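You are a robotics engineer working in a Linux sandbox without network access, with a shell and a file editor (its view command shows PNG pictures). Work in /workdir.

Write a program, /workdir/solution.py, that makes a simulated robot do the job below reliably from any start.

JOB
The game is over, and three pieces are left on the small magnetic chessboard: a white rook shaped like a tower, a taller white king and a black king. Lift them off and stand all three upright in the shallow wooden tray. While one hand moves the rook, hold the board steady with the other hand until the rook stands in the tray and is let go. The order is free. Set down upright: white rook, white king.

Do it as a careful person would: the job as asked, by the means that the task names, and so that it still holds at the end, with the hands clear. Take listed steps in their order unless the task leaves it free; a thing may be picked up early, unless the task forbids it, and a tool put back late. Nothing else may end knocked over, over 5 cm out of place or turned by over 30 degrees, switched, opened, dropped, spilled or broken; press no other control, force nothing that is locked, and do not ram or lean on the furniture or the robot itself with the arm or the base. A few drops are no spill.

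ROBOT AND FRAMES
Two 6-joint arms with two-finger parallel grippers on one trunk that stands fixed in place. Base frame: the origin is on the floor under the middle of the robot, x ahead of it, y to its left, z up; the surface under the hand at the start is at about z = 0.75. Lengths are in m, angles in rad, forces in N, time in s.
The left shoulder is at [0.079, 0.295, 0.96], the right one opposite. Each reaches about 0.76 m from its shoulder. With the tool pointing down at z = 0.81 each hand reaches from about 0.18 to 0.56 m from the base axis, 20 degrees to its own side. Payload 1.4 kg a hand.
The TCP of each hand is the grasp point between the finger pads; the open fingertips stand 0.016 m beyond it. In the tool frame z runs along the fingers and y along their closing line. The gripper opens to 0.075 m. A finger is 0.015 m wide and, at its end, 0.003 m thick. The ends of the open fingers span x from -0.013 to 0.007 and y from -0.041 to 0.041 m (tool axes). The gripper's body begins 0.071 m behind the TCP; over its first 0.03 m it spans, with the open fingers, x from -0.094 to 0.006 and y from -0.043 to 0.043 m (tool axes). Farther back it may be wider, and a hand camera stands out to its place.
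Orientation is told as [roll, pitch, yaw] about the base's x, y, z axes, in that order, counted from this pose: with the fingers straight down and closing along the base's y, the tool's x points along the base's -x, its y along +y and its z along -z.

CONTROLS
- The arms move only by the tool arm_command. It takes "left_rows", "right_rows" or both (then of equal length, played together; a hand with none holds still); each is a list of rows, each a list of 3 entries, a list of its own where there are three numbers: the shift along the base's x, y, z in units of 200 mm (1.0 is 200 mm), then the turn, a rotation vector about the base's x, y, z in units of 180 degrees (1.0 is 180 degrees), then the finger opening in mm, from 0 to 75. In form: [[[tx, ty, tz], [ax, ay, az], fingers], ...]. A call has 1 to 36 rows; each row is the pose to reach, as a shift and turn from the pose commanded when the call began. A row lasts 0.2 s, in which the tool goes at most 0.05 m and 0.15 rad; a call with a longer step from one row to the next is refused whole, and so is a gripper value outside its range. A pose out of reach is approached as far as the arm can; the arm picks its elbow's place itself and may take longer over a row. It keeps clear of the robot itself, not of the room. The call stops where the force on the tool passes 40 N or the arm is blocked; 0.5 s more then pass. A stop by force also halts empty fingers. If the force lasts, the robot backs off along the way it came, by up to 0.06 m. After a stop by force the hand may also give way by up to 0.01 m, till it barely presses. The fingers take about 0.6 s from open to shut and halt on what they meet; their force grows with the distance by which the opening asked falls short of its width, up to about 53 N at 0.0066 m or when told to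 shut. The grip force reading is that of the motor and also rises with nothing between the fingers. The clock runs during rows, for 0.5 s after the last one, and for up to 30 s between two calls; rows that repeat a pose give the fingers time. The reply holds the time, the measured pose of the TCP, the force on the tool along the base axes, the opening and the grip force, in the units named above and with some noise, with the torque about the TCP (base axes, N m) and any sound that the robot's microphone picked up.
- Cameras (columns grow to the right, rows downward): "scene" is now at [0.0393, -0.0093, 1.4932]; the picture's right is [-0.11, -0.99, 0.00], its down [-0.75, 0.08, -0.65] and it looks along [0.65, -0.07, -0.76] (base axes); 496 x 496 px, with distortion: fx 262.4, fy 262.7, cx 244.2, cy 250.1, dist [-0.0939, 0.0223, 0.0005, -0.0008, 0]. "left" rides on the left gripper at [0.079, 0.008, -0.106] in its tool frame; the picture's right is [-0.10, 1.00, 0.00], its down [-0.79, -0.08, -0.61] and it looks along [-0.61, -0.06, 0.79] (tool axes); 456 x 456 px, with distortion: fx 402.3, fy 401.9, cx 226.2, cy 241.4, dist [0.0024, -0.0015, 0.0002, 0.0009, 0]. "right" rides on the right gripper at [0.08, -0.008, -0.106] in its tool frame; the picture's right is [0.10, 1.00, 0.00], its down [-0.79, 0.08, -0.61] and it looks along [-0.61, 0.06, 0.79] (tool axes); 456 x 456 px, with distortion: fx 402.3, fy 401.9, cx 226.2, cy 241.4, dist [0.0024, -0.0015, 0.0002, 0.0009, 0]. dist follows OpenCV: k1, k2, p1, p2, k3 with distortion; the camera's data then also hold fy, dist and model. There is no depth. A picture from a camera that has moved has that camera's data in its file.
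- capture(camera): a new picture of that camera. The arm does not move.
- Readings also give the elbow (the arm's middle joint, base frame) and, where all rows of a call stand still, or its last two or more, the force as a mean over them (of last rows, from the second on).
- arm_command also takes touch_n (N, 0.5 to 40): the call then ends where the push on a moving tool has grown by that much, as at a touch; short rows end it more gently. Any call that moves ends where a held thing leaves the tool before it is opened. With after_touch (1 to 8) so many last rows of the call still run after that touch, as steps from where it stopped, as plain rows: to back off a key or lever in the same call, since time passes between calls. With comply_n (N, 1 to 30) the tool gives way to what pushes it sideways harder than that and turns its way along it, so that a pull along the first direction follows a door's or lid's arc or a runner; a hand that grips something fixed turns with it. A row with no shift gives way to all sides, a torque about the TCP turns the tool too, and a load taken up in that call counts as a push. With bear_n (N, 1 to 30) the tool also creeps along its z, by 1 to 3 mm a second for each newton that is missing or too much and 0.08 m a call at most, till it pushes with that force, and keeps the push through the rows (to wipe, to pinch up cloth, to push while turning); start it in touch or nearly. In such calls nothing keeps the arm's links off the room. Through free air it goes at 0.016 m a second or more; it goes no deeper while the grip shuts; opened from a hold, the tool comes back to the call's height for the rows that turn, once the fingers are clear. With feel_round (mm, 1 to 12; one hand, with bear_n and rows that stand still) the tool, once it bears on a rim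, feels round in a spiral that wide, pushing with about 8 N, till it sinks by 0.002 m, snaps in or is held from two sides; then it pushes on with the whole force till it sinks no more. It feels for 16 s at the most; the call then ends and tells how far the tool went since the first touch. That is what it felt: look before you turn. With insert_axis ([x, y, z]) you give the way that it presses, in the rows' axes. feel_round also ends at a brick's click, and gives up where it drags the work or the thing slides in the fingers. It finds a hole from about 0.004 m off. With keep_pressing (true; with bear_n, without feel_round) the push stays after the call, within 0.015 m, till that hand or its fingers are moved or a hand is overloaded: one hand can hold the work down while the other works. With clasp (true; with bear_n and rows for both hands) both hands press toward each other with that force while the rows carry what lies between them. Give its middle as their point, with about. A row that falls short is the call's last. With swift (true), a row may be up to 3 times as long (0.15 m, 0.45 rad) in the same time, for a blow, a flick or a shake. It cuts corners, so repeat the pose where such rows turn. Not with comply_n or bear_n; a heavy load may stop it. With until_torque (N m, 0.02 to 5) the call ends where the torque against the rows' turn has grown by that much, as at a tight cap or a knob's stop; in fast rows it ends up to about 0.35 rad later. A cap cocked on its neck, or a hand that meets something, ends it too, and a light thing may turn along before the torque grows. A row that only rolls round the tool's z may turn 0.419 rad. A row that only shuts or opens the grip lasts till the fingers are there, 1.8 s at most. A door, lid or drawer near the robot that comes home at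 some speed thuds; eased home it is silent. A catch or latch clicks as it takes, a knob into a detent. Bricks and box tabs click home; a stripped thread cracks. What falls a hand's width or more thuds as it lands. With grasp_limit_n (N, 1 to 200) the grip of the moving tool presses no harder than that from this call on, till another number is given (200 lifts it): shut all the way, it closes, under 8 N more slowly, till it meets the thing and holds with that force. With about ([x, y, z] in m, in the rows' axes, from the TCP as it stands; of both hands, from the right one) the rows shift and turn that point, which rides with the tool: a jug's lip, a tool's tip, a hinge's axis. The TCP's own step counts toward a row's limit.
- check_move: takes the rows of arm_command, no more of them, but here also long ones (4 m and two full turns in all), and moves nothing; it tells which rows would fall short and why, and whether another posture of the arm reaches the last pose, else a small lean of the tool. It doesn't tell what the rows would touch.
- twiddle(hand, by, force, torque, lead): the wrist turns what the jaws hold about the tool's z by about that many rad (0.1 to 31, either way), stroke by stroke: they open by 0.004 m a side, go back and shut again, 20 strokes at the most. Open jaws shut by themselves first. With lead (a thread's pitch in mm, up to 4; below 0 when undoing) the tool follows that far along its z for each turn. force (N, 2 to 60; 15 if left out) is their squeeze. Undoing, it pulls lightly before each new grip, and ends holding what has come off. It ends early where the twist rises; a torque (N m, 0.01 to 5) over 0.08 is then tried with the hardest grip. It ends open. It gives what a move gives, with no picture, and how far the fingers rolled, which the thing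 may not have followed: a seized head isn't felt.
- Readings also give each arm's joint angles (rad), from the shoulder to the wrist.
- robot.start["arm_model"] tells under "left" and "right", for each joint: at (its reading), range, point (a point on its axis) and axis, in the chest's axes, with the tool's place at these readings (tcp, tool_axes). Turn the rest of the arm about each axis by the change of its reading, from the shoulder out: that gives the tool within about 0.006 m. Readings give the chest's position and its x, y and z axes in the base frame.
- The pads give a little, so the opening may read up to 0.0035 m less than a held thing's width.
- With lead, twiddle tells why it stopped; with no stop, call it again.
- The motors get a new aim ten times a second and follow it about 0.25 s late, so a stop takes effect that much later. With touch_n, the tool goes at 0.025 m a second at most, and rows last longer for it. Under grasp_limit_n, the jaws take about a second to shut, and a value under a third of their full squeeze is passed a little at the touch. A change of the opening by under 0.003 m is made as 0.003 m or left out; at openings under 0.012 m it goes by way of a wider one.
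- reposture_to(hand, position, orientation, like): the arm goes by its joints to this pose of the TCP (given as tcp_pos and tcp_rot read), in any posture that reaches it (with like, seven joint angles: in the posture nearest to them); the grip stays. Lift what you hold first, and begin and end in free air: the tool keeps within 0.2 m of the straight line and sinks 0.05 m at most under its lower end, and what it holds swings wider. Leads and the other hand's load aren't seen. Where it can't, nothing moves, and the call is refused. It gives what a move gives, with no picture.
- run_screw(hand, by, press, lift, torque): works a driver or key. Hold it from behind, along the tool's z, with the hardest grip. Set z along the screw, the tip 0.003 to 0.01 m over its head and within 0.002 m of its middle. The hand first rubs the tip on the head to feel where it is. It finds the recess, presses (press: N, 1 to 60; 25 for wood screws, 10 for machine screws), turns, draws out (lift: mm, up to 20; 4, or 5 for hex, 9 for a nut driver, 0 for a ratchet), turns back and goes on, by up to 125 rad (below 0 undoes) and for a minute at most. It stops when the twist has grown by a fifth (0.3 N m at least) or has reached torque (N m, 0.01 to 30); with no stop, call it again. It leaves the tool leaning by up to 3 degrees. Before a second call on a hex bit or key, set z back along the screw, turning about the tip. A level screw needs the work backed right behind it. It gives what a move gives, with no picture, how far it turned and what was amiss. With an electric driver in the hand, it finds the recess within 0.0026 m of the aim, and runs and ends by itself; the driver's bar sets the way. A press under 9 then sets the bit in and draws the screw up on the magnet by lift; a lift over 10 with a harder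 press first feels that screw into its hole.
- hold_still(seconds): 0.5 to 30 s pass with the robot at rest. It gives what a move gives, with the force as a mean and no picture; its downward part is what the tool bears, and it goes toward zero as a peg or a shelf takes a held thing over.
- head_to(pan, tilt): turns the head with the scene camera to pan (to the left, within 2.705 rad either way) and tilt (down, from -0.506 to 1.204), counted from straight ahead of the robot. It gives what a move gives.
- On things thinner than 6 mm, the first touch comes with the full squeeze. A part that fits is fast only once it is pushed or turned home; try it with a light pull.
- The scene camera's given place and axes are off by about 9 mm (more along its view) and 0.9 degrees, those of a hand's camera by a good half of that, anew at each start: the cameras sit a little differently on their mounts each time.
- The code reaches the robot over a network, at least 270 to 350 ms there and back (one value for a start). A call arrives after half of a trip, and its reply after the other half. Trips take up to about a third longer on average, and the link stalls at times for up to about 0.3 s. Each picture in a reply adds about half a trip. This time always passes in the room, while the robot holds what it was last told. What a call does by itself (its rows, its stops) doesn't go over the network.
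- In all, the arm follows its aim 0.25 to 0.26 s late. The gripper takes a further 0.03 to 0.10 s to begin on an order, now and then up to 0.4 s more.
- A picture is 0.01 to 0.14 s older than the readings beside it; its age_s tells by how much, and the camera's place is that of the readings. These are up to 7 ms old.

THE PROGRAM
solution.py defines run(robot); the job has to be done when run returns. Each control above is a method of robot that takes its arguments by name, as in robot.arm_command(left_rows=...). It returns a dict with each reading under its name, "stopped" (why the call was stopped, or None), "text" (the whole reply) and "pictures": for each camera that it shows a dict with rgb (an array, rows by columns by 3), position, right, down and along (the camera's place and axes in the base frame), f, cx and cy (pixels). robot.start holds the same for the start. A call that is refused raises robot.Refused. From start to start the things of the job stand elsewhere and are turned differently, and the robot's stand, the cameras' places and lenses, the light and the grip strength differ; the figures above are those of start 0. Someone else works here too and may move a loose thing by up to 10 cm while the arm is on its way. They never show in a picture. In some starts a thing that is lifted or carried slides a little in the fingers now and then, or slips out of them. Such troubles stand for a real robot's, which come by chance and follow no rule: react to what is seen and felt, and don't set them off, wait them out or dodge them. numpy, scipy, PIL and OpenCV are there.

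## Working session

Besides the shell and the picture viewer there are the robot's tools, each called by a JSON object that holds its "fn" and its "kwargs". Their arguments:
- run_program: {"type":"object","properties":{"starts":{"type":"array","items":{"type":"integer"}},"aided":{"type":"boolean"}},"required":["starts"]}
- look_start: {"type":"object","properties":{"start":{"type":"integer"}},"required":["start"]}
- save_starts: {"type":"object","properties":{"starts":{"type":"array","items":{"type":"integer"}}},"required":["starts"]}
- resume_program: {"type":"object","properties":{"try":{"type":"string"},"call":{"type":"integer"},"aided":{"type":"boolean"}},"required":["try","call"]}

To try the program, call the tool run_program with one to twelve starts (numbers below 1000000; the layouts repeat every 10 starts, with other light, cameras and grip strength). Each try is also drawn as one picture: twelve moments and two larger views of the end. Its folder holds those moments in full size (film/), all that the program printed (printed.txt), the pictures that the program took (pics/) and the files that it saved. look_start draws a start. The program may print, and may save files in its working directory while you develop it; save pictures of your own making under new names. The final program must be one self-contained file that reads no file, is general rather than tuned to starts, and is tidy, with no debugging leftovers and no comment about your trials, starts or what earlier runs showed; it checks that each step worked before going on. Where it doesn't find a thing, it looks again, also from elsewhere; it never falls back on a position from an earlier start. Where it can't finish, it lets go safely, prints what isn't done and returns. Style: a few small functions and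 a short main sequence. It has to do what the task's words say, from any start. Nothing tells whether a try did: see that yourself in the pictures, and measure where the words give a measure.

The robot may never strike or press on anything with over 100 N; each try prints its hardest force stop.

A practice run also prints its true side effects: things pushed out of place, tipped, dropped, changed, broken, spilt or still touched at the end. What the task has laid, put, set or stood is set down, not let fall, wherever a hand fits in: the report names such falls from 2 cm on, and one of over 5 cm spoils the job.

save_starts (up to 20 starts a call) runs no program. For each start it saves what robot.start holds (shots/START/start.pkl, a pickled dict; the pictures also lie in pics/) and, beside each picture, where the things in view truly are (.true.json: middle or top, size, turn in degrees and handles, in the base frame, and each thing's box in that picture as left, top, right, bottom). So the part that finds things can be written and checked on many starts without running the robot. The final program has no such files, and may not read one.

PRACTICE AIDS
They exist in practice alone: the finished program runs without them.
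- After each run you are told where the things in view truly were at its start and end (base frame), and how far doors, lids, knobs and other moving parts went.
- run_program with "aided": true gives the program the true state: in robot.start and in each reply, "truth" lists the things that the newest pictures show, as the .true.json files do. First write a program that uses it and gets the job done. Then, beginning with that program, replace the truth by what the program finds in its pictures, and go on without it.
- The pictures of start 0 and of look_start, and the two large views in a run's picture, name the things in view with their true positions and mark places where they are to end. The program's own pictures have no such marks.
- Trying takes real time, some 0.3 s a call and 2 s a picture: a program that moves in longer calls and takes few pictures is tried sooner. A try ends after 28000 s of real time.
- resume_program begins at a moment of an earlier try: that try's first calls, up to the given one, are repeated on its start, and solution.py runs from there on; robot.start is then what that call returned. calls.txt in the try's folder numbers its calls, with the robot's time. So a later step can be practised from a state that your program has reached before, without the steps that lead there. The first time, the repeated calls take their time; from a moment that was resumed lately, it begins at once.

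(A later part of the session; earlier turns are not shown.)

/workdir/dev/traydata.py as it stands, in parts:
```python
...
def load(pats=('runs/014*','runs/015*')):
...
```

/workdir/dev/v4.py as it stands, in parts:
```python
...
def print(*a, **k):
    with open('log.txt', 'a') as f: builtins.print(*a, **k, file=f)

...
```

```bash
cd /workdir && wc dev/v6.py && sed -n 1,420p dev/v6.py
```

```text
  939  5575 44916 dev/v6.py
"""Lift the three chess pieces off the magnetic board and stand them upright in the wooden tray.

The scene camera finds board and tray roughly. The hand cameras measure them closely, which also tells
each hand its true height and tilt. Poses are 4 x 4 matrices; lengths are in m, angles in rad.
"""
import cv2
import numpy as np
from numpy.linalg import inv, norm
from scipy.ndimage import map_coordinates
from scipy.optimize import least_squares
from scipy.spatial.transform import Rotation
import pickle, builtins, traceback  #D
DEBUG, MOVES, TRUE = [], [], {}  #D
def log(*a, **k):  #D
    with open('log.txt', 'a') as f: builtins.print(*a, **k, file=f)  #D
mm = lambda v: (np.asarray(v) * 1000).round(1)  #D

# The things of the job. A piece's profile lists its radius against height.
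TABLE_Z = 0.75
SURFACE = {"board": 0.011, "tray": 0.004}
SQUARE, BOARD_HALF = 0.0155, 0.067
TRAY_HALF, TRAY_CORNER = np.array([0.0545, 0.032]), 0.009
ROOK = [(0, 5.9), (2, 5.9), (3, 5), (4, 4.6), (5, 3.6), (8, 3), (12.5, 2.5), (13.5, 3.4), (18, 3.7)]
KING = [(0, 6.1), (2, 6.1), (3, 5), (4, 4.7), (5, 3.6), (8, 2.7), (13.5, 2), (14.5, 3.2), (15.2, 2.1), (19, 2.6),
        (19.8, 1), (23.5, 1)]
PROFILES = {name: np.array(shape) / 1000 for name, shape in
            (("white rook", ROOK), ("black king", KING), ("white king", KING))}

# How the tray's wall looks in any light: on its near or far side, the picture gets brighter or redder from one
# spot to another. Spots are given in mm outward from the wall's outer face and up from the tray's floor.
TRAY_STEPS = [("near", "bright", (0, 6.5), (-1.7, 9.5)), ("near", "bright", (-4, 11.5), (-2, 9.5)),
              ("near", "bright", (0, -2.5), (3, -4)), ("near", "red", (-2.5, 10), (0, 7)),
              ("far", "bright", (-3.5, 6.5), (-1.5, 9.5)), ("far", "bright", (-3.5, 7.5), (-2.2, 9.4)),
              ("far", "red", (-3.5, 8), (0.4, 10.9))]

# The robot. FINGER lists cross sections (z, back x, inner y, outer y); PLAY is the angle that joint friction swallows.
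TIP = np.array([0.006, 0, 0.016])
FINGER = [(0.016, -0.005, 0.0005, 0.003), (0.004, -0.015, 0.0008, 0.005), (-0.011, -0.024, 0.001, 0.0072),
          (-0.053, -0.05, 0.003, 0.024), (-0.07, -0.06, 0.003, 0.024)]
PLAY = np.array([3.5, 15.5, 9, 9.5, 4.5, 5.5]) / 1000
STIFFNESS = np.array([80, 80, 80, 40, 10, 10])

LIFT = 0.03
SPACING = 0.028
UP = np.array([0, 0, 1.0])


class Trouble(Exception):
    """A step did not work."""


# ---------------------------------------------------------------- geometry

def frame(shift=(0, 0, 0), turn=(0, 0, 0)):
    T = np.eye(4)
    T[:3, :3] = cv2.Rodrigues(np.array(turn, float))[0]
    T[:3, 3] = shift
    return T


def apply(T, points):
    return np.asarray(points) @ T[:3, :3].T + T[:3, 3]


def between(A, B):
    """The shift and the turn that lead from pose A to pose B."""
    return np.r_[B[:3, 3] - A[:3, 3], Rotation.from_matrix(B[:3, :3] @ A[:3, :3].T).as_rotvec()]


def moved(T, shift, turn=(0, 0, 0)):
    out = frame(turn=turn) @ T
    out[:3, 3] = T[:3, 3] + shift
    return out


def tool_pose(point, yaw, tilt, lean=0.0, at=TIP):
    """The tool's pose with its spot `at` on point and its fingers tilted from straight down toward yaw."""
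    T = frame(turn=yaw * UP) @ frame(turn=(lean, 0, 0)) @ frame(turn=(0, np.pi - tilt, 0))
    T[:3, 3] = point - T[:3, :3] @ at
    return T


def heading(vector):
    return np.arctan2(vector[1], vector[0])


def toward(yaw):
    return np.array([np.cos(yaw), np.sin(yaw), 0])


def unit(vectors):
    return vectors / norm(vectors, axis=-1, keepdims=True)


def grid(centre, half, step):
    d = np.arange(-half, half + step / 2, step)
    return np.asarray(centre) + np.stack(np.meshgrid(d, d, 0, indexing="ij"), -1).reshape(-1, 3)


def ramp(x, low, high):
    return np.clip((x - low) / (high - low), 0, 1)


# ---------------------------------------------------------------- pictures

class View:
    """An undistorted picture. A pose handed to its methods leads from a thing's frame to the camera's."""

    def __init__(self, picture):
        f = picture["f"]
        self.K = np.array([[f, 0, picture["cx"]], [0, picture.get("fy", f), picture["cy"]], [0, 0, 1]])
        distortion = np.array(picture.get("dist", np.zeros(5)))
        self.rgb = cv2.undistort(np.ascontiguousarray(picture["rgb"]), self.K, distortion).astype(np.float32)
        self.grey = self.rgb.mean(2)
        axes = np.column_stack([picture["right"], picture["down"], picture["along"]])
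        self.pose = frame(picture["position"], Rotation.from_matrix(axes).as_rotvec())
        self.hidden = np.zeros(self.grey.shape, bool)

    def pixels(self, pose, points):
        h = apply(pose, points) @ self.K.T
        return h[..., :2] / np.maximum(h[..., 2:], 1e-3)

    def sample(self, image, pose, points):
        """The image's values at these points; nan outside the picture and behind the fingers."""
        if image.ndim == 3:
            return np.stack([self.sample(image[..., c], pose, points) for c in range(3)], -1)
        uv = self.pixels(pose, points)
        return map_coordinates(np.where(self.hidden, np.nan, image), [uv[..., 1], uv[..., 0]], order=1, cval=np.nan)

    def on_plane(self, pose):
        """Where each pixel's ray meets the xy plane of this pose."""
        v, u = np.indices(self.grey.shape)
        h = np.dstack([u, v, np.ones_like(u)]) @ inv(self.K @ pose[:3, [0, 1, 3]]).T
        return h[..., :2] / np.maximum(h[..., 2:], 1e-6)


def match_from_above(view, height, feature, pattern, least):
    """The pose, in the base frame, where a pattern best matches a feature of the table seen from above."""
    x, y = np.mgrid[0.18:0.92:0.002, -0.5:0.5:0.002]
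    points = np.dstack([x, y, np.full_like(x, TABLE_Z + height)])
    uv = view.pixels(inv(view.pose), points).astype(np.float32)
    image = np.float32(feature(cv2.remap(view.rgb, uv, None, cv2.INTER_CUBIC).clip(0, 255)))
    window, best = grid((0, 0, 0), 0.09, 0.002).reshape(91, 91, 3), None
    for yaw in np.radians(np.arange(-90, 90, 2)):
        x, y, _ = np.moveaxis(apply(frame(turn=-yaw * UP), window), 2, 0)
        score = cv2.filter2D(image, -1, np.float32(pattern(x, y)))
        k = np.unravel_index(score.argmax(), score.shape)
        if score[k] > least:
            least, best = score[k], frame(points[k], yaw * UP)
    log('scene', height, round(float(least), 2), None if best is None else (mm(best[:2, 3]), np.degrees(heading(best[:, 0])).round()))  #D
    return best


# ---------------------------------------------------------------- seeing the fingers

def finger_corners(opening):
    return np.array([[[(x, side * (opening / 2 + y), z) for x in (TIP[0], back) for y in (inner, outer)]
                      for z, back, inner, outer in FINGER] for side in (-1, 1)])


def finger_mask(view, tool, opening):
    mask = np.zeros(view.grey.shape, np.uint8)
    for finger in np.round(16 * view.pixels(tool, finger_corners(opening))).astype(np.int32):
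        for section in zip(finger, finger[1:]):
            cv2.fillConvexPoly(mask, cv2.convexHull(np.vstack(section)), 255, cv2.LINE_AA, 4)
    return mask


def locate_fingers(views, tool, opening):
    """The tool's true pose before its camera, from the tips: they alone stay dark in all of the views."""
    view, red = views[0], np.max([v.rgb[..., 0] for v in views], axis=0)
    tips = np.array([TIP + (0, side * (opening / 2 + 0.0017), 0) for side in (-1, 1)])
    for reach in (65, 6):
        shape = cv2.GaussianBlur(255 - finger_mask(view, tool, opening).astype(np.float32), (0, 0), 0.8)
        seen, worst = view.pixels(tool, tips), 1
        for k, (u, v) in enumerate(np.round(seen).astype(int)):
            u0, v0 = max(u - 16 - reach, 0), v - 10 - reach
            match = cv2.matchTemplate(red[v0:v + 19 + reach, u0:u + 17 + reach], shape[v - 10:v + 19, u - 16:u + 17],
                                      cv2.TM_CCOEFF_NORMED)
            _, best, _, peak = cv2.minMaxLoc(cv2.resize(match, None, fx=5, fy=5, interpolation=cv2.INTER_CUBIC))
            seen[k] += (np.array(peak) - 2) / 5 + (u0 - u + 16, v0 - v + 10)
            worst = min(worst, best)
        fit = least_squares(lambda x: (view.pixels(tool, tips + x) - seen).ravel(), np.zeros(3), x_scale=1e-3)
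        tool = tool @ frame(fit.x)
    log('tips', round(worst, 3), fit.fun.round(1))  #D
    return tool if worst > 0.85 and abs(fit.fun).max() < 4 else None


# ---------------------------------------------------------------- seeing the board

def squares(count):
    """The centres of count x count squares, and their colours (1 light, -1 dark)."""
    rank, file = np.indices((count, count))
    return np.dstack([rank - (count - 1) / 2, file - (count - 1) / 2, 0 * rank]) * SQUARE, 1 - 2 * ((rank + file) % 2)


def find_board(view):
    def contrast(rgb):
        return np.tanh((rgb[..., 2] - cv2.GaussianBlur(rgb[..., 2], (0, 0), 6)) / 15)

    def checker(x, y):
        wave = np.sin(np.pi * x / SQUARE) * np.sin(np.pi * y / SQUARE) * (np.maximum(abs(x), abs(y)) < 4 * SQUARE)
        return wave / abs(wave).sum()

    return match_from_above(view, SURFACE["board"], contrast, checker, 0.45)


def align_board(view, board):
    """Swing a rough pose about the camera till its squares fall on light and dark ones."""
    centres, light = squares(8)
    image = cv2.GaussianBlur(view.grey, (0, 0), 1.0)
    shifts = np.mgrid[-75:76:3, -75:76:3].reshape(2, -1).T
    options = []
    for yaw in np.radians([-8, -4, 0, 4, 8]):
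        for pitch in np.radians([-4, 0, 4]):
            trial = moved(board @ frame(turn=yaw * UP), 0, (pitch, 0, 0))
            uv = np.round(view.pixels(trial, centres)).astype(int) + shifts[:, None, None]
            g = image[uv[..., 1].clip(0, len(image) - 1), uv[..., 0].clip(0, len(image.T) - 1)] * light
            score = sum(np.tanh(pair / 50).sum((1, 2)) for pair in (g[:, 1:] + g[:, :-1], g[:, :, 1:] + g[:, :, :-1]))
            options.append((score.max(), trial, shifts[score.argmax()]))
    _, board, shift = max(options, key=lambda option: option[0])
    ray = inv(view.K) @ np.r_[view.pixels(board, (0, 0, 0)) + shift, 1]
    return frame(turn=Rotation.align_vectors([ray], [board[:3, 3]])[0].as_rotvec()) @ board


def recount_squares(view, board):
    """Shift a pose by whole squares till the chequered area ends where the board's does."""
    centres, light = squares(14)
    colour = view.sample(np.log(view.rgb + 15), board, centres[:, :, None] + grid((0, 0, 0), SQUARE / 4, SQUARE / 4))
    pale, dark = (np.nanmedian(colour[3:11, 3:11][light[3:11, 3:11] == sign], axis=(0, 1)) for sign in (1, -1))
    off = colour - np.where(light[..., None, None] > 0, pale, dark)
    alike = (abs(off.mean(3)) < 0.4 * (pale - dark).mean()) & (abs(off[..., 0] - off[..., 2]) < 0.25)
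    votes = np.where(np.isfinite(off[..., 0]), alike - 0.6, 0).mean(2)
    _, i, j = max((votes[i:i + 8, j:j + 8].sum(), i, j) for i in range(7) for j in range(i % 2, 7, 2))
    if (i, j) != (3, 3): log('[recount]', i - 3, j - 3, end='')  #D
    return board @ frame(((i - 3) * SQUARE, (j - 3) * SQUARE, 0))


def fit_squares(view, board):
    """Refine a pose by the edges between the squares. Returns it, and the share of the edges in view that it meets."""
    centres, light = squares(8)
    points = np.r_[(centres[1:] + centres[:-1]).reshape(-1, 3), (centres[:, 1:] + centres[:, :-1]).reshape(-1, 3)] / 2
    axes = np.repeat([(SQUARE, 0, 0), (0, SQUARE, 0)], 56, axis=0)
    across, along = 0.4 * axes * np.r_[light[1:].ravel(), light[:, 1:].ravel()][:, None], axes[::-1] / 4
    t, s = np.linspace(-1, 1, 21), np.linspace(-1, 1, 5)
    patches = points[:, None, None] + t[:, None, None] * across[:, None, None] + s[:, None] * along[:, None, None]
    for slack in (1.6, 1, 0.5, 0.3, 0.3):
        slope = np.diff(view.sample(view.grey, board, patches).mean(2))
        rise = slope.sum(1)
        clean = (rise > 20) & (abs(slope).sum(1) < 1.35 * rise)
        if clean.sum() < 25:
            return board, 0
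        weight = slope[clean].clip(0) ** 2
        offset = weight @ (t[1:] + t[:-1]) / 2 / weight.sum(1)
        seen = view.pixels(board, points[clean] + offset[:, None] * across[clean])

        def misfit(x):
            trial = board @ frame(x[:3] / 1000, x[3:] / 100)
            at = view.pixels(trial, points[clean])
            line, miss = unit(view.pixels(trial, points[clean] + along[clean]) - at), seen - at
            return line[:, 0] * miss[:, 1] - line[:, 1] * miss[:, 0]

        fit = least_squares(misfit, np.zeros(6), loss="cauchy", f_scale=slack)
        board = board @ frame(fit.x[:3] / 1000, fit.x[3:] / 100)
    return board, (abs(fit.fun) < 0.8).sum() / max(np.isfinite(rise).sum(), 50)


def locate_board(view, guess):
    for rough in (False, True):
        board = align_board(view, guess) if rough else guess
        for _ in range(3):
            fitted, share = fit_squares(view, board)
            log(f'[fit {share:.2f}]', end='')  #D
            if share < 0.25:
                break
            board = recount_squares(view, fitted)
            if np.allclose(board, fitted) and share > 0.5:
                return board
    return None


# ---------------------------------------------------------------- seeing the tray

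def find_tray(view):
    def wood(rgb):
        red, green, blue = np.moveaxis(cv2.GaussianBlur(rgb, (0, 0), 0.7), 2, 0)
        hue = (green - blue) / np.maximum(red - blue, 10)
        yellower = hue - np.median(hue[red - blue > np.percentile(red - blue, 70)])
        darker = cv2.medianBlur(red.astype(np.uint8), 91) - red
        return ramp(yellower, -0.01, 0.08) * ramp(darker, 0, 15) * (red > 1.02 * green) * (red > 1.1 * blue)

    def block(x, y):
        out = np.maximum(abs(x) - TRAY_HALF[0], abs(y) - TRAY_HALF[1])
        inside, around = out < 0, (out > 0.003) & (out < 0.015)
        return inside / inside.sum() - around / around.sum()

    return match_from_above(view, SURFACE["tray"], wood, block, 0.5)


def wall_steps(view, looks, tray, shifts, count):
    """How well each of TRAY_STEPS shows (-1 to 1) at count places round the tray, for each shift of its pose."""
    ring = np.array([toward(yaw)[:2] for yaw in np.linspace(0, 2 * np.pi, count, endpoint=False)])
    ring *= TRAY_HALF / abs(ring).max(1, keepdims=True)
    core = ring.clip(TRAY_CORNER - TRAY_HALF, TRAY_HALF - TRAY_CORNER)
    out = unit(ring - core)
    sides = np.where(((inv(tray)[:2, 3] - ring) * out).sum(1) > 0, "near", "far")
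    steps = []
    for side, look, *spots in TRAY_STEPS:
        points = (np.c_[core + (TRAY_CORNER + r) * out, np.full(count, z)][sides == side] for r, z in np.divide(spots, 1000))
        low, high = (view.sample(looks[look], tray, p + shifts[:, None]) for p in points)
        steps.append(np.tanh(high - low))
    return np.hstack(steps)


def locate_tray(view, guess):
    """Search near the guess, and also far round it in case the tray has been moved."""
    def search(tray, reach, step, turns, heights, blur=0.8, count=64, unseen=0.55):
        colour = np.log(cv2.GaussianBlur(view.rgb, (0, 0), blur) + 8)
        looks = {"bright": colour @ (2.5, 2.5, 2.5), "red": colour @ (13, -15, 4)}
        ray = inv(tray)[:3, 3] / inv(tray)[2, 3]
        shifts = np.vstack([grid(height / 1000 * ray, reach, step) for height in heights])
        strain = (apply(inv(guess) @ tray, shifts)[:, 2] / 0.035) ** 2
        options = []
        for turn in np.radians(turns):
            trial = tray @ frame(turn=turn * UP)
            steps = wall_steps(view, looks, trial, shifts, count)
            score = np.where(np.isnan(steps).mean(1) < 0.55, np.nan_to_num(steps, nan=unseen).mean(1) - strain, 0)
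            options.append((score.max(), trial @ frame(shifts[score.argmax()])))
        return max(options, key=lambda option: option[0])

    best, least = None, 0.57
    for tray in (guess, search(guess, 0.11, 0.003, range(-30, 31, 6), [0], blur=2, count=32, unseen=0.15)[1]):
        tray = search(tray, 0.012, 0.002, range(-9, 10, 3), (-4, 0, 4))[1]
        score, tray = search(tray, 0.003, 0.001, range(-2, 3), range(-3, 4))
        score -= 0.07 * (norm(between(guess, tray)[:3]) > 0.02)
        log(f'[tray {score:.2f} {norm(between(guess, tray)[:3]) * 1000:.0f}]', end='')  #D
        if score > least:
            best, least = tray, score
    return best


# ---------------------------------------------------------------- seeing the pieces

def silhouette(base, name, feet):
    """A piece standing at each of feet, as the camera sees it: points up its middle, sideways, and half widths."""
    rays = unit(feet + 0.01 * UP - inv(base)[:3, 3])
    sideways = unit(np.cross(rays, UP))
    dip = max(abs(rays.mean(0) @ UP), 0.1)
    z = np.linspace(0, PROFILES[name][-1, 0], 48)
    rise = z * np.sqrt(1 - dip ** 2)
    rows = np.arange(-0.005 * dip, rise[-1], 0.0008)[:, None]
    widths = np.sqrt((np.interp(z, *PROFILES[name].T) ** 2 - ((rows - rise) / dip) ** 2).max(1, keepdims=True))
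    return feet[:, None] + rows * np.cross(sideways, rays)[:, None], sideways[:, None], widths


def piece_evidence(view, board):
    """For each colour, from -1 to 1: how much more each pixel looks like a piece than like what lies behind it."""
    centres, light = squares(8)
    rgb = cv2.GaussianBlur(view.rgb, (0, 0), 0.6) + 5
    bright, yellow = np.log(rgb.mean(2)), np.log(rgb[..., 0] / rgb[..., 2])
    xy = view.on_plane(board)
    far = abs(xy).max(2)
    rank, file = np.moveaxis(np.clip(xy / SQUARE + 4, 0, 7.99).astype(int), 2, 0)

    def level(image, sign):
        values = view.sample(image, board, centres)
        known = (light == sign) & np.isfinite(values)
        nearest = norm(centres[:, :, None] - centres[known], axis=3).argsort(2)[..., :7]
        return np.median(values[known][nearest], axis=2)[rank, file]

    shade = ramp((bright - level(bright, -1)) / (level(bright, 1) - level(bright, -1)), 0.35, 0.65)
    tint = yellow - level(yellow, 1)
    beyond = far > BOARD_HALF
    pale = np.where(far < 4 * SQUARE, light[rank, file] > 0, ~beyond)
    side = abs(view.on_plane(board @ frame(-SURFACE["board"] * UP))).max(2) < BOARD_HALF + 0.004
    on_light, on_dark = (cv2.dilate(np.uint8(mask), np.ones((3, 3))) > 0 for mask in (pale, np.where(beyond, side, ~pale)))
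    white = np.select([beyond, on_light], [1.2, 0.5 + 1.5 * ramp(tint, 0.03, 0.11)], 2) * (1 - ramp(tint, 0.5, 0.7))
    black = np.select([on_dark, beyond], [1, 1.5], 2)
    return {"white": shade * white - 1, "black": (1 - shade) * black - 1}


def best_on_board(clues, name, feet):
    """Where among feet the piece's silhouette gathers most evidence, and how much (about 1 for a clear piece)."""
    for _ in range(2):
        score = 0
        for view, board, evidence in clues:
            middle, sideways, widths = silhouette(board, name, feet)
            for part in np.linspace(-0.86, 0.86, 7):
                values = view.sample(evidence[name.split()[0]], board, middle + part * widths * sideways)
                score = score + np.nan_to_num(values) @ widths[:, 0] / (0.6 * len(clues))
        foot = feet[score.argmax()]
        feet = grid(foot, 0.002, 0.0004)
    return score.max(), foot


def find_pieces(sights, names):
    """The feet of these pieces in the board's frame, for the naming that explains the pictures best."""
    options = []
    for order in (names, names[::-1]):
        clues, found = [(*sight, piece_evidence(*sight)) for sight in sights], {}
        for name in order:
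            _, foot = found[name] = best_on_board(clues, name, grid((0, 0, 0), 0.062, 0.002))
            for view, board, evidence in clues:  # what one piece explains does not count for the next
                middle, sideways, widths = silhouette(board, "white king", foot[None])
                flanks = np.vstack([middle + side * (widths + 0.001) * sideways for side in (-1, 1)])
                outline = np.int32(view.pixels(board, np.r_[flanks[0], flanks[1][::-1]]))
                for image in evidence.values():
                    cv2.fillPoly(image, [outline], 0)
        options.append(found)
    found = max(options, key=lambda option: sum(score for score, _ in option.values()))
    log('pieces', {n: (round(float(s), 2), mm(p[:2]).tolist()) for n, (s, p) in found.items()}, [round(float(sum(s for s, _ in o.values())), 2) for o in options])  #D
    return {name: foot for name, (score, foot) in found.items() if score > (0.2 if "white" in name else 0.04)}


def best_outline(view, base, name, feet):
    """Where among feet both flanks of a standing piece show against a plain ground, and what share of them."""
    colour = np.log(cv2.GaussianBlur(view.rgb, (0, 0), 0.6) + 15)
    colour += 2 * (colour - colour.mean(2, keepdims=True))
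    middle, sideways, widths = silhouette(base, name, feet)
    flanks = []
```

```bash
cd /workdir && sed -n 420,939p dev/v6.py
```

```text
    flanks = []
    for side in (-sideways, sideways):
        inner, outer, beyond = (view.sample(colour, base, middle + (widths + d) * side) for d in (-8e-4, 8e-4, 24e-4))
        flanks.append(ramp(np.nan_to_num(norm(inner - outer, axis=2) - norm(outer - beyond, axis=2)), 0.03, 0.2))
    score = np.minimum(*flanks).mean(1)
    return score.max(), feet[score.argmax()]


# ---------------------------------------------------------------- the robot

class Cell:
    """The robot's latest readings and what is known of the things."""

    def __init__(self, robot):
        self.robot, self.now = robot, robot.start
        self.hands = [Hand(self, "left"), Hand(self, "right")]
        self.things = {}  # board and tray, as the scene camera places them
        self.pieces = {}  # feet in the board's frame
        self.placed = {}  # feet in the tray's frame

    def act(self, control, **arguments):
        self.now = getattr(self.robot, control)(**arguments)
        if self.now["stopped"]:
            for hand in self.hands:  # a stop resets the aims of both arms
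                hand.lead = np.zeros(6)
            raise Trouble(self.now["stopped"])

    def view(self, camera):
        reply = self.robot.capture(camera=camera)
        DEBUG.append(dict(camera=camera, picture=reply["pictures"][camera], now={k: v for k, v in self.now.items() if k not in ('pictures', 'truth', 'arm_model')}, truth=reply.get('truth')))  #D
        for t in reply.get('truth') or []:  #D
            if t['name'] in PROFILES or t['name'] in ('folding chessboard', 'wooden piece tray'):  #D
                new, old = np.r_[np.array(t['centre']) * 1000, t['yaw'], t['tilt']], TRUE.get(t['name'])  #D
                if old is None or abs(new - old)[[0, 1, 2, 4]].max() > 1.5:  #D
                    log('   TRUTH', t['name'], new.round()); TRUE[t['name']] = new  #D
        return View(reply["pictures"][camera])


class Hand:
    """One arm and its camera. Its poses are its own best estimate, which the camera keeps level and at true height."""

    def __init__(self, cell, name):
        self.cell, self.name, self.side = cell, name, 1 if name == "left" else -1
        start = cell.robot.start
        model, chest = start["arm_model"][name], np.array(start["chest position"])
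        self.joints = [k for k, axis in enumerate(model["axis"]) if norm(axis) > 0.5]
        self.zero, self.limits, points, axes = (np.array(model[key])[self.joints]
                                                for key in ("at", "range", "point", "axis"))
        self.points, self.axes = points + chest, unit(axes)
        self.flange = frame(model["tcp"] + chest, Rotation.from_matrix(np.transpose(model["tool_axes"])).as_rotvec())
        self.views = [View(start["pictures"][name])]  # pictures of the open fingers, till they are located
        self.mount = self.read_mount = inv(self.views[0].pose) @ self.read_pose()
        self.fix = np.eye(4)  # from the pose that is read to the true one
        self.lead = np.zeros(6)  # how far the joints' aims lie ahead of them
        self.things = {}  # board and tray, as this hand places them
        self.jaws, self.held, self.pressing = 75, None, False

    def read(self, what):
        return np.array(self.cell.now[f"{self.name}_{what}"])

    def angles(self):
        return self.read("joint angles")[self.joints]

    def read_pose(self):
        turn = Rotation.from_euler("xyz", self.read("tcp_rot")) * Rotation.from_euler("y", np.pi)
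        return frame(self.read("tcp_pos"), turn.as_rotvec())

    def pose(self):
        return self.read_pose() @ self.fix

    def off(self, goal):
        return norm(between(self.pose(), goal) * [1, 1, 1, 0.04, 0.04, 0.04])

    def bearing(self, point):
        return heading(point - self.points[0])

    def forward(self, q):
        """The tool's pose and Jacobian at these joint angles."""
        T, hinges = np.eye(4), []
        for point, axis, turn in zip(self.points, self.axes, q - self.zero):
            hinges.append((apply(T, point), T[:3, :3] @ axis))
            T = T @ frame(point, axis * turn) @ frame(-point)
        T = T @ self.flange
        points, axes = np.swapaxes(hinges, 0, 1)
        return T, np.hstack([np.cross(axes, T[:3, 3] - points), axes]).T

    def inverse(self, goal, q, elbow):
        """Joint angles near q that reach goal with the elbow bent by at least so much, or None."""
        low, high = self.limits.T + [[0.04], [-0.04]]
        low[2] = elbow
        for _ in range(25):
            T, jacobian = self.forward(q)
            miss = between(T, goal)
            if norm(miss) < 2e-5:
                return q
            step = np.linalg.solve(jacobian.T @ jacobian + 1e-6 * np.eye(6), jacobian.T @ miss)
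            q = np.clip(q + step / max(1, abs(step).max() / 0.4), low, high)
        return None

    def reaches(self, pose, elbow=0.55):
        guess = np.array([-self.side * self.bearing(pose[:3, 3]), 1.0, 1.2, 0.6, 1.57, 0])
        return self.inverse(pose @ inv(self.fix), guess, elbow) is not None

    def follow(self, aims, keep, **options):
        """Play a list of joint aims; keep is the share of the last aim's lead that the next call allows for."""
        origin = self.forward(self.angles() + self.lead)[0]
        steps = [between(origin, self.forward(aim)[0]) for aim in aims]
        rows = [[list(step[:3] / 0.2), list(step[3:] / np.pi), self.jaws] for step in steps]
        self.cell.act("arm_command", **{f"{self.name}_rows": rows}, **options)
        self.lead = keep * (aims[-1] - self.angles())

    def move(self, goal, pace=0.025):
        """Go to goal, rising early and sinking late, with each joint's aim ahead of it by its play."""
        path = [self.angles()]
        start = self.forward(path[0])[0]
        way = between(self.read_pose(), goal @ inv(self.fix))
        parts = np.linspace(0, 1, 21)[1:, None]
        shifts = parts * way[:3] + parts * (1 - parts) * min(abs(way[2]), norm(way[:2])) * UP
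        for shift, turn in zip(shifts, parts * way[3:]):
            q = self.inverse(moved(start, shift, turn), path[-1], 0.3)
            if q is not None:
                path.append(q)
        if q is None or len(path) < 12:
            raise Trouble(f"the {self.name} hand cannot reach there")
        strides = norm(np.diff([self.forward(q)[0][:3, 3] for q in path], axis=0), axis=1)
        rows = np.maximum(abs(np.diff(path, axis=0)).max(1) / min(0.08, 6 * pace), strides / pace + 1e-6)
        rows = np.r_[0, rows.cumsum()]
        t = np.linspace(0, 1, min(int(rows[-1]) + 3, 32))
        eased = rows[-1] * (0.3 * t + 0.7 * t ** 2 * (3 - 2 * t))
        path = np.column_stack([np.interp(eased, rows, joint) for joint in np.transpose(path)])
        lead, aims = np.zeros(6), []
        for q, ahead in zip(path, path[1:]):
            lead = np.where(abs(ahead - q) * len(path) > 1.5e-3, np.sign(ahead - q) * PLAY, lead)
            aims += [ahead + lead] if aims else [q + lead, ahead + lead]
        self.follow(aims + [aims[-1], aims[-1], path[-1]], 0.7)
        miss, now = between(self.pose(), goal), self.cell.now  #D
        MOVES.append(dict(hand=self.name, q0=path[0], q=path[-1], got=self.angles(), lead=lead, miss=miss, way=way))  #D
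        log(f"  t={now['time_s']} {self.name} move", mm(way[:3]), 'miss', mm(miss[:3]), 'F', now[self.name + '_contact_force'], 'op', now[self.name + '_opening'], *[l for l in now['text'].split('\n') if not l.startswith(('left_', 'right_', 'chest', 'head', 'time', 'left joints', 'right joints'))])  #D

    def settle(self, goal, pace):
        for _ in range(4):
            self.move(goal, pace)
            if self.off(goal) < 0.003:
                break

    def rise(self, height):
        self.move(moved(self.pose(), height * UP), 0.005)

    def park(self):
        goal = tool_pose(np.array([0.30, 0.30 * self.side, 0.955]), 0, 0)
        if self.off(goal) > 0.03:
            self.move(goal, 0.03)

    def press(self, force):
        """Let the soft joints push straight down with this force. Returns how far the hand sank."""
        q, height = self.angles(), self.pose()[2, 3]
        before = self.pose()  #D
        lead = -force * self.forward(q)[1][2] / STIFFNESS
        self.follow([q + self.lead + part * (lead - self.lead) for part in (0.25, 0.5, 0.75, 1, 1, 1)], 1)
        log('  press', force, 'moved', mm(between(before, self.pose())[:3]), self.cell.now.get(self.name + '_mean force'))  #D
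        return height - self.pose()[2, 3]

    def grip(self, opening):
        self.jaws = opening
        before = self.pose()  #D
        self.follow([self.angles() + self.lead] * 3, 1, grasp_limit_n=15)
        log(f"  {self.name} grip", opening, self.read('opening'), self.read('finger_force'), mm(between(before, self.pose())[:3]))  #D

    def has_piece(self):
        return self.jaws == 0 and self.read("opening") > 0.002

    def look(self):
        view = self.cell.view(self.name)
        view.hidden = cv2.dilate(finger_mask(view, self.mount, self.read("opening")), np.ones((7, 7))) > 0
        DEBUG[-1].update(mount=self.mount, pose=self.pose(), tag=traceback.extract_stack()[-3].name + '/' + traceback.extract_stack()[-4].name, things=dict(self.things))  #D
        return view

    def sight(self, thing):
        """Measure the board or tray, and by it the hand's height and tilt. Returns (view, its pose there) or None."""
        view = self.look()
        read = view.pose @ self.read_mount
        tool = read @ self.fix
        seen = {"board": locate_board, "tray": locate_tray}[thing](view, self.mount @ inv(tool) @ self.things[thing])
        if seen is None:
            log('   no sight of', thing)  #D
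            return None
        in_hand = inv(self.mount) @ seen
        level = moved(tool, 0, Rotation.align_vectors([UP], [(tool @ in_hand)[:3, 2]])[0].as_rotvec())
        level[2, 3] += TABLE_Z + SURFACE[thing] - (level @ in_hand)[2, 3]
        log('   sight', self.name, thing, 'dz', mm(between(tool, level)[2]), np.degrees(between(tool, level)[3:5]).round(1), 'moved', mm(between(self.things[thing], level @ in_hand)[:2]), np.degrees(between(self.things[thing], level @ in_hand)[5]).round(1), 'crept', mm(norm(read[:3, 3] - self.read_pose()[:3, 3])))  #D
        if norm(between(tool, level) / [1, 1, 0.04, 0.2, 0.2, 1]) > 1:
            return None
        self.fix, self.things[thing] = inv(read) @ level, level @ in_hand
        DEBUG[-1].update(seen=seen, thing=thing, pose=self.pose())  #D
        return view, seen

    def overlook(self, point, dip=0.73):
        """Bring the camera to where it looks down on point from as near as the arm allows."""
        yaw = self.bearing(point)
        for distance in np.arange(0.21, 0.5, 0.03):
            for angle in (dip, dip - 0.1, dip - 0.2):
                eye = point + distance * (np.sin(angle) * UP - np.cos(angle) * toward(yaw))
                pose = tool_pose(eye, yaw, 1.2 - angle, at=inv(self.mount)[:3, 3])
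                if self.reaches(pose, 0.7):
                    return self.move(pose)
        raise Trouble(f"the {self.name} camera cannot get a view")

    def approach(self, thing, pose, aside, pace=0.025):
        """Go to a pose in a thing's frame by way of a look from farther back. Returns the last sight of the thing."""
        for back in (0.04, 0.09):
            self.move(self.things[thing] @ moved(pose, aside - back * toward(heading(pose[:, 2]))), pace)
            if sight := self.sight(thing):
                break
        else:
            raise Trouble(f"the {thing} is not where it was")
        for _ in range(4):
            self.move(self.things[thing] @ pose, 0.008)
            sight = self.sight(thing) or sight
            if self.off(self.things[thing] @ pose) < 0.005:
                break
        return sight


# ---------------------------------------------------------------- planning

def clearance(hand, pose, feet):
    """The least gap between the open fingers or the camera at this pose and pieces that stand at feet."""
    corners = finger_corners(0.021)
    camera = apply(inv(hand.mount), grid((0, 0, 0), 0.02, 0.01))
    points = apply(pose, np.r_[np.linspace(corners[:, :-1], corners[:, 1:], 5).reshape(-1, 3), camera])
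    gaps = [norm(points - foot - UP * (points - foot)[:, 2:].clip(0, 0.021), axis=1).min() - 0.005 for foot in feet]
    return min(gaps, default=1)


def other_pieces(cell, hand, name):
    return [apply(hand.things[thing], foot) for thing, feet in (("board", cell.pieces), ("tray", cell.placed))
            for other, foot in feet.items() if other != name]


def roomiest(cell, hand, name, poses):
    """The first of these poses that keeps clear of the other pieces, else the one that comes nearest to it."""
    best, room = None, -np.inf
    for pose in poses:
        gap = clearance(hand, pose, other_pieces(cell, hand, name))
        log('   gap', mm(gap))  #D
        if gap > room:
            best, room = pose, gap
        if room > 0.006:
            break
    return best


def grasps(hand, name, foot):
    """Poses that pinch a piece's stem, each as steep as the arm can reach with its elbow well bent."""
    for yaw in hand.bearing(foot) + np.array([0, -0.3, 0.3, -0.6, 0.6]):
        for tilt in np.radians(np.arange(30, 62)):
            tip = foot + 0.43 * PROFILES[name][-1, 0] * UP + (0.009 * np.sin(tilt) - 0.006) * toward(yaw)
            pose = tool_pose(tip, yaw, tilt)
            if hand.reaches(moved(pose, LIFT * UP), np.interp(tilt, (0.78, 1.0), (0.9, 0.5))):
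                yield pose
                break


def tilt_of(pose):
    return np.arccos(-pose[2, 2])


def plan_grasp(cell, name, hands):
    """The hand that takes the piece best, and its grasp in the board's frame."""
    plans = []
    for hand in hands:
        pose = roomiest(cell, hand, name, grasps(hand, name, apply(hand.things["board"], cell.pieces[name])))
        if pose is not None:
            plans.append((tilt_of(pose) + 0.03 * hand.side, hand, inv(hand.things["board"]) @ pose))
    if not plans:
        raise Trouble(f"the {name} is out of reach")
    return min(plans, key=lambda plan: plan[0])[1:]


def plan_put(cell, hand, name, spot):
    """The pose, in the tray's frame, that stands the held piece on spot with the camera clear of the table."""
    foot = apply(hand.things["tray"], spot)
    lean = frame(turn=(0, max(tilt_of(inv(hand.held)) - 0.91, 0), 0))
    poses = [frame(foot, (hand.bearing(foot) + turn) * UP) @ lean @ inv(hand.held) for turn in (0, -0.3, 0.3, -0.6, 0.6)]
    pose = roomiest(cell, hand, name, (pose for pose in poses if hand.reaches(moved(pose, LIFT * UP), 0.5)))
    if pose is None:
        raise Trouble("the tray is out of reach")
    return inv(hand.things["tray"]) @ pose


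def next_spot(cell, hand):
    """The pieces go in a row along the tray, beginning at the end that is farther from the hand."""
    tray = hand.things["tray"]
    first = next(iter(cell.placed.values()), inv(tray)[:3, :3] @ (tray[:3, 3] - hand.points[0]))
    spots = [np.array([k * np.sign(first[0]) * SPACING, 0, 0]) for k in (1, 0, -1)]
    return max(spots, key=lambda spot: min([0.017] + [norm(spot - foot) for foot in cell.placed.values()]))


# ---------------------------------------------------------------- the steps of the job

def look_around(cell):
    """Find board and tray with the scene camera."""
    found = {}
    for pan, tilt in ((0, 0.98), (0.35, 0.9), (-0.35, 0.9), (0, 0.75)):
        cell.act("head_to", pan=pan, tilt=tilt)
        view = cell.view("scene")
        for thing, find in (("board", find_board), ("tray", find_tray)):
            if thing not in found and (pose := find(view)) is not None:
                turned_round = pose[:, 0] @ cell.things.get(thing, pose)[:, 0] < 0
                found[thing] = cell.things[thing] = pose @ frame(turn=np.pi * turned_round * UP)
        if len(found) == 2:
            break
    if len(cell.things) < 2:
        raise Trouble("the board and the tray are not both in sight")


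def inspect_board(cell, hand, dips):
    """Look the board over with a hand's camera; the first time, also locate that hand's fingers."""
    board = hand.things["board"] = cell.things["board"]
    for dip in dips:
        if hand.views:
            hand.views.append(hand.look())
        hand.overlook(board[:3, 3], dip)
        if hand.views:
            mount = locate_fingers(hand.views + [hand.look()], hand.mount, hand.read("opening"))
            if mount is None:
                continue
            hand.mount, hand.views = mount, None
        if sight := hand.sight("board"):
            hand.things["tray"] = moved(cell.things["tray"], between(board, hand.things["board"])[:3])
            hand.park()
            return sight
    raise Trouble(f"the {hand.name} camera cannot make out the board")


def survey(cell, attempt):
    """Find the board, the tray and the pieces that are not yet in it, from other angles at each attempt."""
    for hand in cell.hands:
        hand.park()
    look_around(cell)
    sights = [inspect_board(cell, hand, np.roll((0.73, 0.95, 0.55), -(attempt // 2))) for hand in cell.hands]
    cell.pieces = find_pieces(sights, [name for name in PROFILES if name not in cell.placed])


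def is_holding_board(hand):
    if not hand.sight("board"):
        return False
    tip = apply(inv(hand.things["board"]) @ hand.pose(), TIP)
    log('   tip on board', mm(tip), hand.read('contact_force'))  #D
    return abs(tip[2]) < 0.004 and abs(tip[:2]).max() < BOARD_HALF and hand.read("contact_force")[2] > 4


def hold_board(cell, hand):
    """Press the shut fingertips on a free spot of the board's border, on this hand's side."""
    board = hand.things["board"]
    spots = [np.array([x, y, 0]) for a in (-0.04, 0.04) for b in (-0.054, 0.054) for x, y in ((a, b), (b, a))]
    free = [spot for spot in spots if all(norm(spot - foot) > 0.035 for foot in cell.pieces.values())]
    tip = max(apply(board, free or spots), key=lambda point: hand.side * point[1] - point[0] / 2)
    poses = (tool_pose(tip, hand.bearing(tip) + 0.2 * hand.side, tilt, -0.25 * hand.side) for tilt in np.arange(0.6, 1, 0.03))
    pose = next((inv(board) @ pose for pose in poses if hand.reaches(moved(pose, LIFT * UP), 0.6)), None)
    if pose is None:
        raise Trouble("the board is out of reach")
    hand.jaws = 0
    hand.approach("board", moved(pose, LIFT * UP), 0.02 * UP)
    hand.move(hand.things["board"] @ pose, 0.005)
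    hand.pressing = True
    for force in (4, 8, 8, 8):
        if hand.press(force) < 0.003 and force == 8 and is_holding_board(hand):
            return
    raise Trouble("the board is not held")


def release_board(hand):
    hand.press(0)
    hand.pressing = False
    hand.rise(LIFT)
    hand.park()


def pick(cell, hand, name, grasp):
    foot = cell.pieces[name]
    log('PICK', name, hand.name, np.degrees(tilt_of(grasp)).round())  #D
    hand.jaws = 21
    sight = hand.approach("board", moved(grasp, LIFT * UP), 0.02 * UP)
    score, seen = best_on_board([(*sight, piece_evidence(*sight))], name, grid(foot, 0.004, 0.001))
    log('   piece', round(score, 2), mm(seen - foot))  #D
    if score < -0.25:
        raise Trouble(f"the {name} is not where it was")
    hand.settle(hand.things["board"] @ grasp, 0.006)
    hand.look()  #D
    hand.grip(0)
    if not hand.has_piece():
        raise Trouble(f"the fingers missed the {name}")
    if (hand.read("opening") > 0.0047) != (name == "white rook"):
        raise Trouble(f"what the fingers hold does not feel like the {name}")
    hand.held = inv(hand.pose()) @ hand.things["board"] @ frame(foot, heading(grasp[:, 2]) * UP)
    hand.rise(LIFT)
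    hand.look()  #D


def set_down(hand, pose):
    """Lower the held piece till it bears on something, let it go and draw the hand up."""
    hand.move(moved(pose, 0.012 * UP), 0.006)
    hand.move(pose, 0.003)
    hand.look()  #D
    for _ in range(5):
        if hand.press(4) < 0.002:
            break
    hand.look()  #D
    hand.press(0)
    hand.look()  #D
    hand.held = None
    hand.grip(18)
    hand.rise(LIFT + 0.005)


def place(cell, hand, name):
    spot = next_spot(cell, hand)
    put = plan_put(cell, hand, name, spot)
    log('PLACE', name, mm(spot))  #D
    hand.approach("tray", moved(put, (LIFT + 0.004) * UP), -spot, 0.012)
    if not hand.has_piece():
        raise Trouble(f"the {name} has slipped from the fingers")
    set_down(hand, hand.things["tray"] @ put)
    cell.pieces.pop(name)
    cell.placed[name] = spot
    if not_standing(cell, hand, [name]):
        hand.overlook(hand.things["tray"][:3, 3])
        if not_standing(cell, hand, [name]):
            print(f"The {name} is not seen standing in the tray.")


def not_standing(cell, hand, names):
    """Those of the named pieces that the hand's camera does not see standing where they were put."""
    sight, unseen = hand.sight("tray"), []
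    for name in names:
        score, foot = best_outline(*sight, name, grid(cell.placed[name], 0.012, 0.0006)) if sight else (0, None)
        log('   stands', name, round(score, 2), None if foot is None else mm(foot))  #D
        if score > 0.35:
            cell.placed[name] = foot
        else:
            unseen.append(name)
    return unseen


def transfer(cell, name):
    """Take one piece from the board to the tray; for the rook, the other hand holds the board meanwhile."""
    if name not in cell.pieces:
        raise Trouble(f"the {name} is not to be seen on the board")
    hands = cell.hands
    if name == "white rook":
        hands = [max(hands, key=lambda hand: hand.side * (hand.things["board"][:3, :3] @ cell.pieces[name])[1])]
    hand, grasp = plan_grasp(cell, name, hands)
    other = next(other for other in cell.hands if other is not hand)
    if name == "white rook":
        hold_board(cell, other)
    else:
        other.park()
    pick(cell, hand, name, grasp)
    place(cell, hand, name)
    if other.pressing:
        is_holding_board(other)  #D
        release_board(other)


def back_off(cell, name):
    """After trouble: stand a held piece back on the board, and draw the hands up."""
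    for hand in sorted(cell.hands, key=lambda hand: hand.pressing):
        if hand.held is not None and hand.has_piece():
            foot = apply(hand.things["board"], cell.pieces[name])
            pose = frame(foot, hand.bearing(foot) * UP) @ inv(hand.held)
            hand.move(moved(pose, LIFT * UP), 0.012)
            hand.sight("board")
            set_down(hand, pose)
        elif hand.pressing:
            release_board(hand)
        elif hand.pose()[2, 3] < TABLE_Z + 0.1:
            hand.held = None
            hand.grip(21)
            hand.rise(LIFT)


def bring_to_tray(cell, name):
    for attempt in range(4):
        try:
            if attempt or not cell.pieces:
                survey(cell, attempt)
            return transfer(cell, name)
        except (Trouble, cell.robot.Refused) as trouble:
            print(f"{name}: {trouble}")
            log('TROUBLE', name, trouble)  #D
            back_off(cell, name)


def check_tray(cell):
    """Look the tray over, with the second hand too if need be. Returns the pieces that are seen standing in it."""
    unseen = list(cell.placed)
    for hand in cell.hands:
        hand.park()
    for hand in cell.hands:
        if unseen:
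            hand.overlook(hand.things["tray"][:3, 3])
            unseen = not_standing(cell, hand, unseen)
            hand.park()
    return set(cell.placed) - set(unseen)


def run(robot):
    cell, standing = Cell(robot), set()
    try:
        for name in PROFILES:
            bring_to_tray(cell, name)
        standing = check_tray(cell)
    except (Trouble, robot.Refused) as trouble:
        print(f"Stopped: {trouble}")
    finally:  #D
        pickle.dump(DEBUG, open('debug.pkl', 'wb'))  #D
        pickle.dump(MOVES, open('moves.pkl', 'wb'))  #D
    missing = [name for name in PROFILES if name not in standing]
    print("Not seen standing in the tray: " + ", ".join(missing) if missing else "All three pieces stand in the tray.")
```

View /workdir/runs/017_start46/pics/005_scene.png

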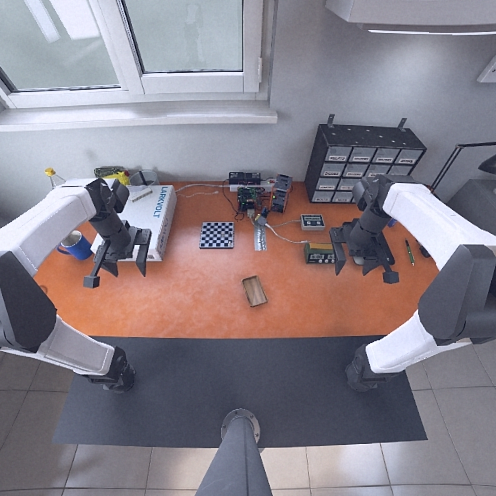

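```bash
cd /workdir && cat dev/data.py dev/summ.py; ls dev; ls runs | wc -l; ls shots | wc -l; ls shots/0 shots/0/pics
```

```text
import pickle, glob, numpy as np, cv2
def runs(pat='runs/01[02]_*'):
    for r in sorted(glob.glob(pat)):
        yield r, pickle.load(open(r+'/debug.pkl','rb'))
def sheet(ims,out='pics/m.png',cols=4,size=400,labels=None,rot=False):
    o=[]
    for k,im in enumerate(ims):
        im=np.clip(im,0,255).astype(np.uint8)
        if im.ndim==2: im=np.dstack([im]*3)
        if rot: im=im[::-1,::-1]
        im=cv2.resize(np.ascontiguousarray(im[...,::-1]),(size,int(size*im.shape[0]/im.shape[1])),interpolation=cv2.INTER_CUBIC)
        if labels: cv2.putText(im,str(labels[k]),(4,14),0,.45,(0,255,255),1)
        o.append(im)
    while len(o)%cols: o.append(np.zeros_like(o[0]))
    cv2.imwrite(out,np.vstack([np.hstack(o[i:i+cols]) for i in range(0,len(o),cols)]))
def truth(d,name):
    for t in d.get('truth') or []:
        if t['name']==name: return t
import re,glob,sys,numpy as np
for f in sorted(glob.glob(f'runs/{sys.argv[1]}*/log.txt')):
    T=open(f).read(); t={}
    for m in re.finditer(r'TRUTH (white rook|white king|black king|folding chessboard|wooden piece tray) \[([^\]]*)\]',T): t.setdefault(m[1],[]).append(np.array(m[2].split(),float))
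    tilt=[int(max(x[-1] for x in t.get(n,[[0]]))) for n in ('white rook','black king','white king')]
    mv=[int(np.linalg.norm(t[n][-1][:2]-t[n][0][:2])) if n in t else -1 for n in ('folding chessboard','wooden piece tray')]
    miss=max(np.linalg.norm(np.array(m.split(),float)) for m in re.findall(r'miss \[([^\]]*)\]',T))
    tr=[max(map(float,re.findall(r'tray ([\d.]+)',m))) for m in re.findall(r'(?:\[tray [^\]]*\])+',T)]
    pc=re.findall(r'pieces (.*)',T); sc=re.findall(r"\((-?[\d.]+), \[",pc[0]) if pc else ''
    print(f[5:].split('/')[0][4:].ljust(9),'tilt',tilt,'moved',mv,'miss %.0f'%miss,'tray %.2f'%min(tr,default=0),'pc',*sc,'hov',*re.findall(r'piece (-?[\d.]+)',T),'st',*re.findall(r'stands \w+ \w+ ([\d.]+)',T),'nosight',T.count('no sight'),'npress',T.count('press 4'),*re.findall(r'TROUBLE (.*)',T))
common.py
data.py
fric.py
kin.py
mont.py
pnp.pkl
summ.py
t1.py
t10.py
t11.py
t12.py
t13.py
t14.py
t15.py
t16.py
t17.py
t18.py
t19.py
t2.py
t20.py
t21.py
t22.py
t23.py
t24.py
t25.py
t26.py
t27.py
t28.py
t29.py
t3.py
t30.py
t31.py
t32.py
t33.py
t34.py
t35.py
t36.py
t37.py
t38.py
t39.py
t4.py
t5.py
t6.py
t7.py
t8.py
t9.py
tray.py
tray2.py
tray3.py
traydata.py
trayfits.pkl
trayfits0.pkl
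traygt.pkl
v1.py
v2.py
v3.py
v4.py
v5.py
v6.py
vis.py
51
28
shots/0:
pics
start.pkl

shots/0/pics:
000_left.json
000_left.png
000_left.true.json
000_right.json
000_right.png
000_right.true.json
000_scene.json
000_scene.png
000_scene.true.json
```

```bash
cd /workdir && cat > dev/scenedata.py <<'EOF'
import pickle, glob, json, numpy as np, sys, os
sys.path.insert(0,'dev')
def collect():
    out=[]
    for r in sorted(glob.glob('runs/0*')):
        if not os.path.exists(r+'/debug.pkl'): continue
        try: D=pickle.load(open(r+'/debug.pkl','rb'))
        except Exception as e: continue
        n=0
        for d in D:
            if isinstance(d,dict) and d.get('camera')=='scene' and d.get('truth'):
                t={x['name']:x for x in d['truth']}
                if 'wooden piece tray' in t and 'folding chessboard' in t and n<4:
                    out.append((r[5:],d['picture'],t)); n+=1
    for s in sorted(glob.glob('shots/*')):
        st=pickle.load(open(s+'/start.pkl','rb'))
        t=json.load(open(s+'/pics/000_scene.true.json'))
        if isinstance(t,dict): t=t.get('things',t)
        t={x['name']:x for x in t}
        if 'wooden piece tray' in t: out.append((s,st['pictures']['scene'],t))
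    return out
if __name__=='__main__':
    o=collect(); pickle.dump(o,open('dev/scenes.pkl','wb')); print(len(o)); print([x[0] for x in o]); print(o[0][2]['wooden piece tray'])
EOF
python dev/scenedata.py
```

```text
95
['006_start0', '007_start1', '007_start3', '010_start1', '010_start1', '010_start3', '010_start3', '010_start4', '010_start4', '012_start1', '012_start1', '012_start10', '012_start10', '012_start11', '012_start11', '012_start13', '012_start13', '012_start2', '012_start2', '012_start5', '012_start5', '012_start6', '012_start6', '012_start7', '012_start7', '012_start8', '012_start9', '012_start9', '014_start0', '014_start1', '015_start22', '015_start22', '015_start22', '015_start22', '015_start23', '015_start24', '015_start24', '015_start24', '015_start24', '015_start25', '015_start26', '015_start28', '015_start29', '015_start30', '015_start31', '015_start31', '015_start33', '015_start41', '015_start41', '017_start22', '017_start24', '017_start27', '017_start41', '017_start42', '017_start43', '017_start43', '017_start43', '017_start43', '017_start44', '017_start45', '017_start46', '017_start46', '017_start46', '017_start46', '017_start47', '017_start48', '017_start49', 'shots/0', 'shots/1', 'shots/10', 'shots/11', 'shots/12', 'shots/13', 'shots/14', 'shots/15', 'shots/16', 'shots/17', 'shots/18', 'shots/19', 'shots/2', 'shots/27', 'shots/3', 'shots/32', 'shots/34', 'shots/35', 'shots/36', 'shots/37', 'shots/38', 'shots/39', 'shots/4', 'shots/5', 'shots/6', 'shots/7', 'shots/8', 'shots/9']
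{'name': 'wooden piece tray', 'centre': [0.436, -0.004, 0.757], 'size': [0.11, 0.065, 0.014], 'yaw': 105.0, 'tilt': 0, 'foot_top_z': [0.75, 0.764]}
```

{"fn": "save_starts", "kwargs": {"starts": [100,101,102,103,104,105,106,107,108,109,110,111,112,113,114,115,116,117,118,119]}}

```text
shots/100: start.pkl, pics/000_scene.true.json, pics/000_right.true.json, pics/000_left.true.json
shots/101: start.pkl, pics/000_scene.true.json, pics/000_right.true.json, pics/000_left.true.json
shots/102: start.pkl, pics/000_scene.true.json, pics/000_right.true.json, pics/000_left.true.json
shots/103: start.pkl, pics/000_scene.true.json, pics/000_right.true.json, pics/000_left.true.json
shots/104: start.pkl, pics/000_scene.true.json, pics/000_right.true.json, pics/000_left.true.json
shots/105: start.pkl, pics/000_scene.true.json, pics/000_right.true.json, pics/000_left.true.json
shots/106: start.pkl, pics/000_scene.true.json, pics/000_right.true.json, pics/000_left.true.json
shots/107: start.pkl, pics/000_scene.true.json, pics/000_right.true.json, pics/000_left.true.json
shots/108: start.pkl, pics/000_scene.true.json, pics/000_right.true.json, pics/000_left.true.json
shots/109: start.pkl, pics/000_scene.true.json, pics/000_right.true.json, pics/000_left.true.json
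shots/110: start.pkl, pics/000_scene.true.json, pics/000_right.true.json, pics/000_left.true.json
shots/111: start.pkl, pics/000_scene.true.json, pics/000_right.true.json, pics/000_left.true.json
shots/112: start.pkl, pics/000_scene.true.json, pics/000_right.true.json, pics/000_left.true.json
shots/113: start.pkl, pics/000_scene.true.json, pics/000_right.true.json, pics/000_left.true.json
shots/114: start.pkl, pics/000_scene.true.json, pics/000_right.true.json, pics/000_left.true.json
shots/115: start.pkl, pics/000_scene.true.json, pics/000_right.true.json, pics/000_left.true.json
shots/116: start.pkl, pics/000_scene.true.json, pics/000_right.true.json, pics/000_left.true.json
shots/117: start.pkl, pics/000_scene.true.json, pics/000_right.true.json, pics/000_left.true.json
shots/118: start.pkl, pics/000_scene.true.json, pics/000_right.true.json, pics/000_left.true.json
shots/119: start.pkl, pics/000_scene.true.json, pics/000_right.true.json, pics/000_left.true.json
```

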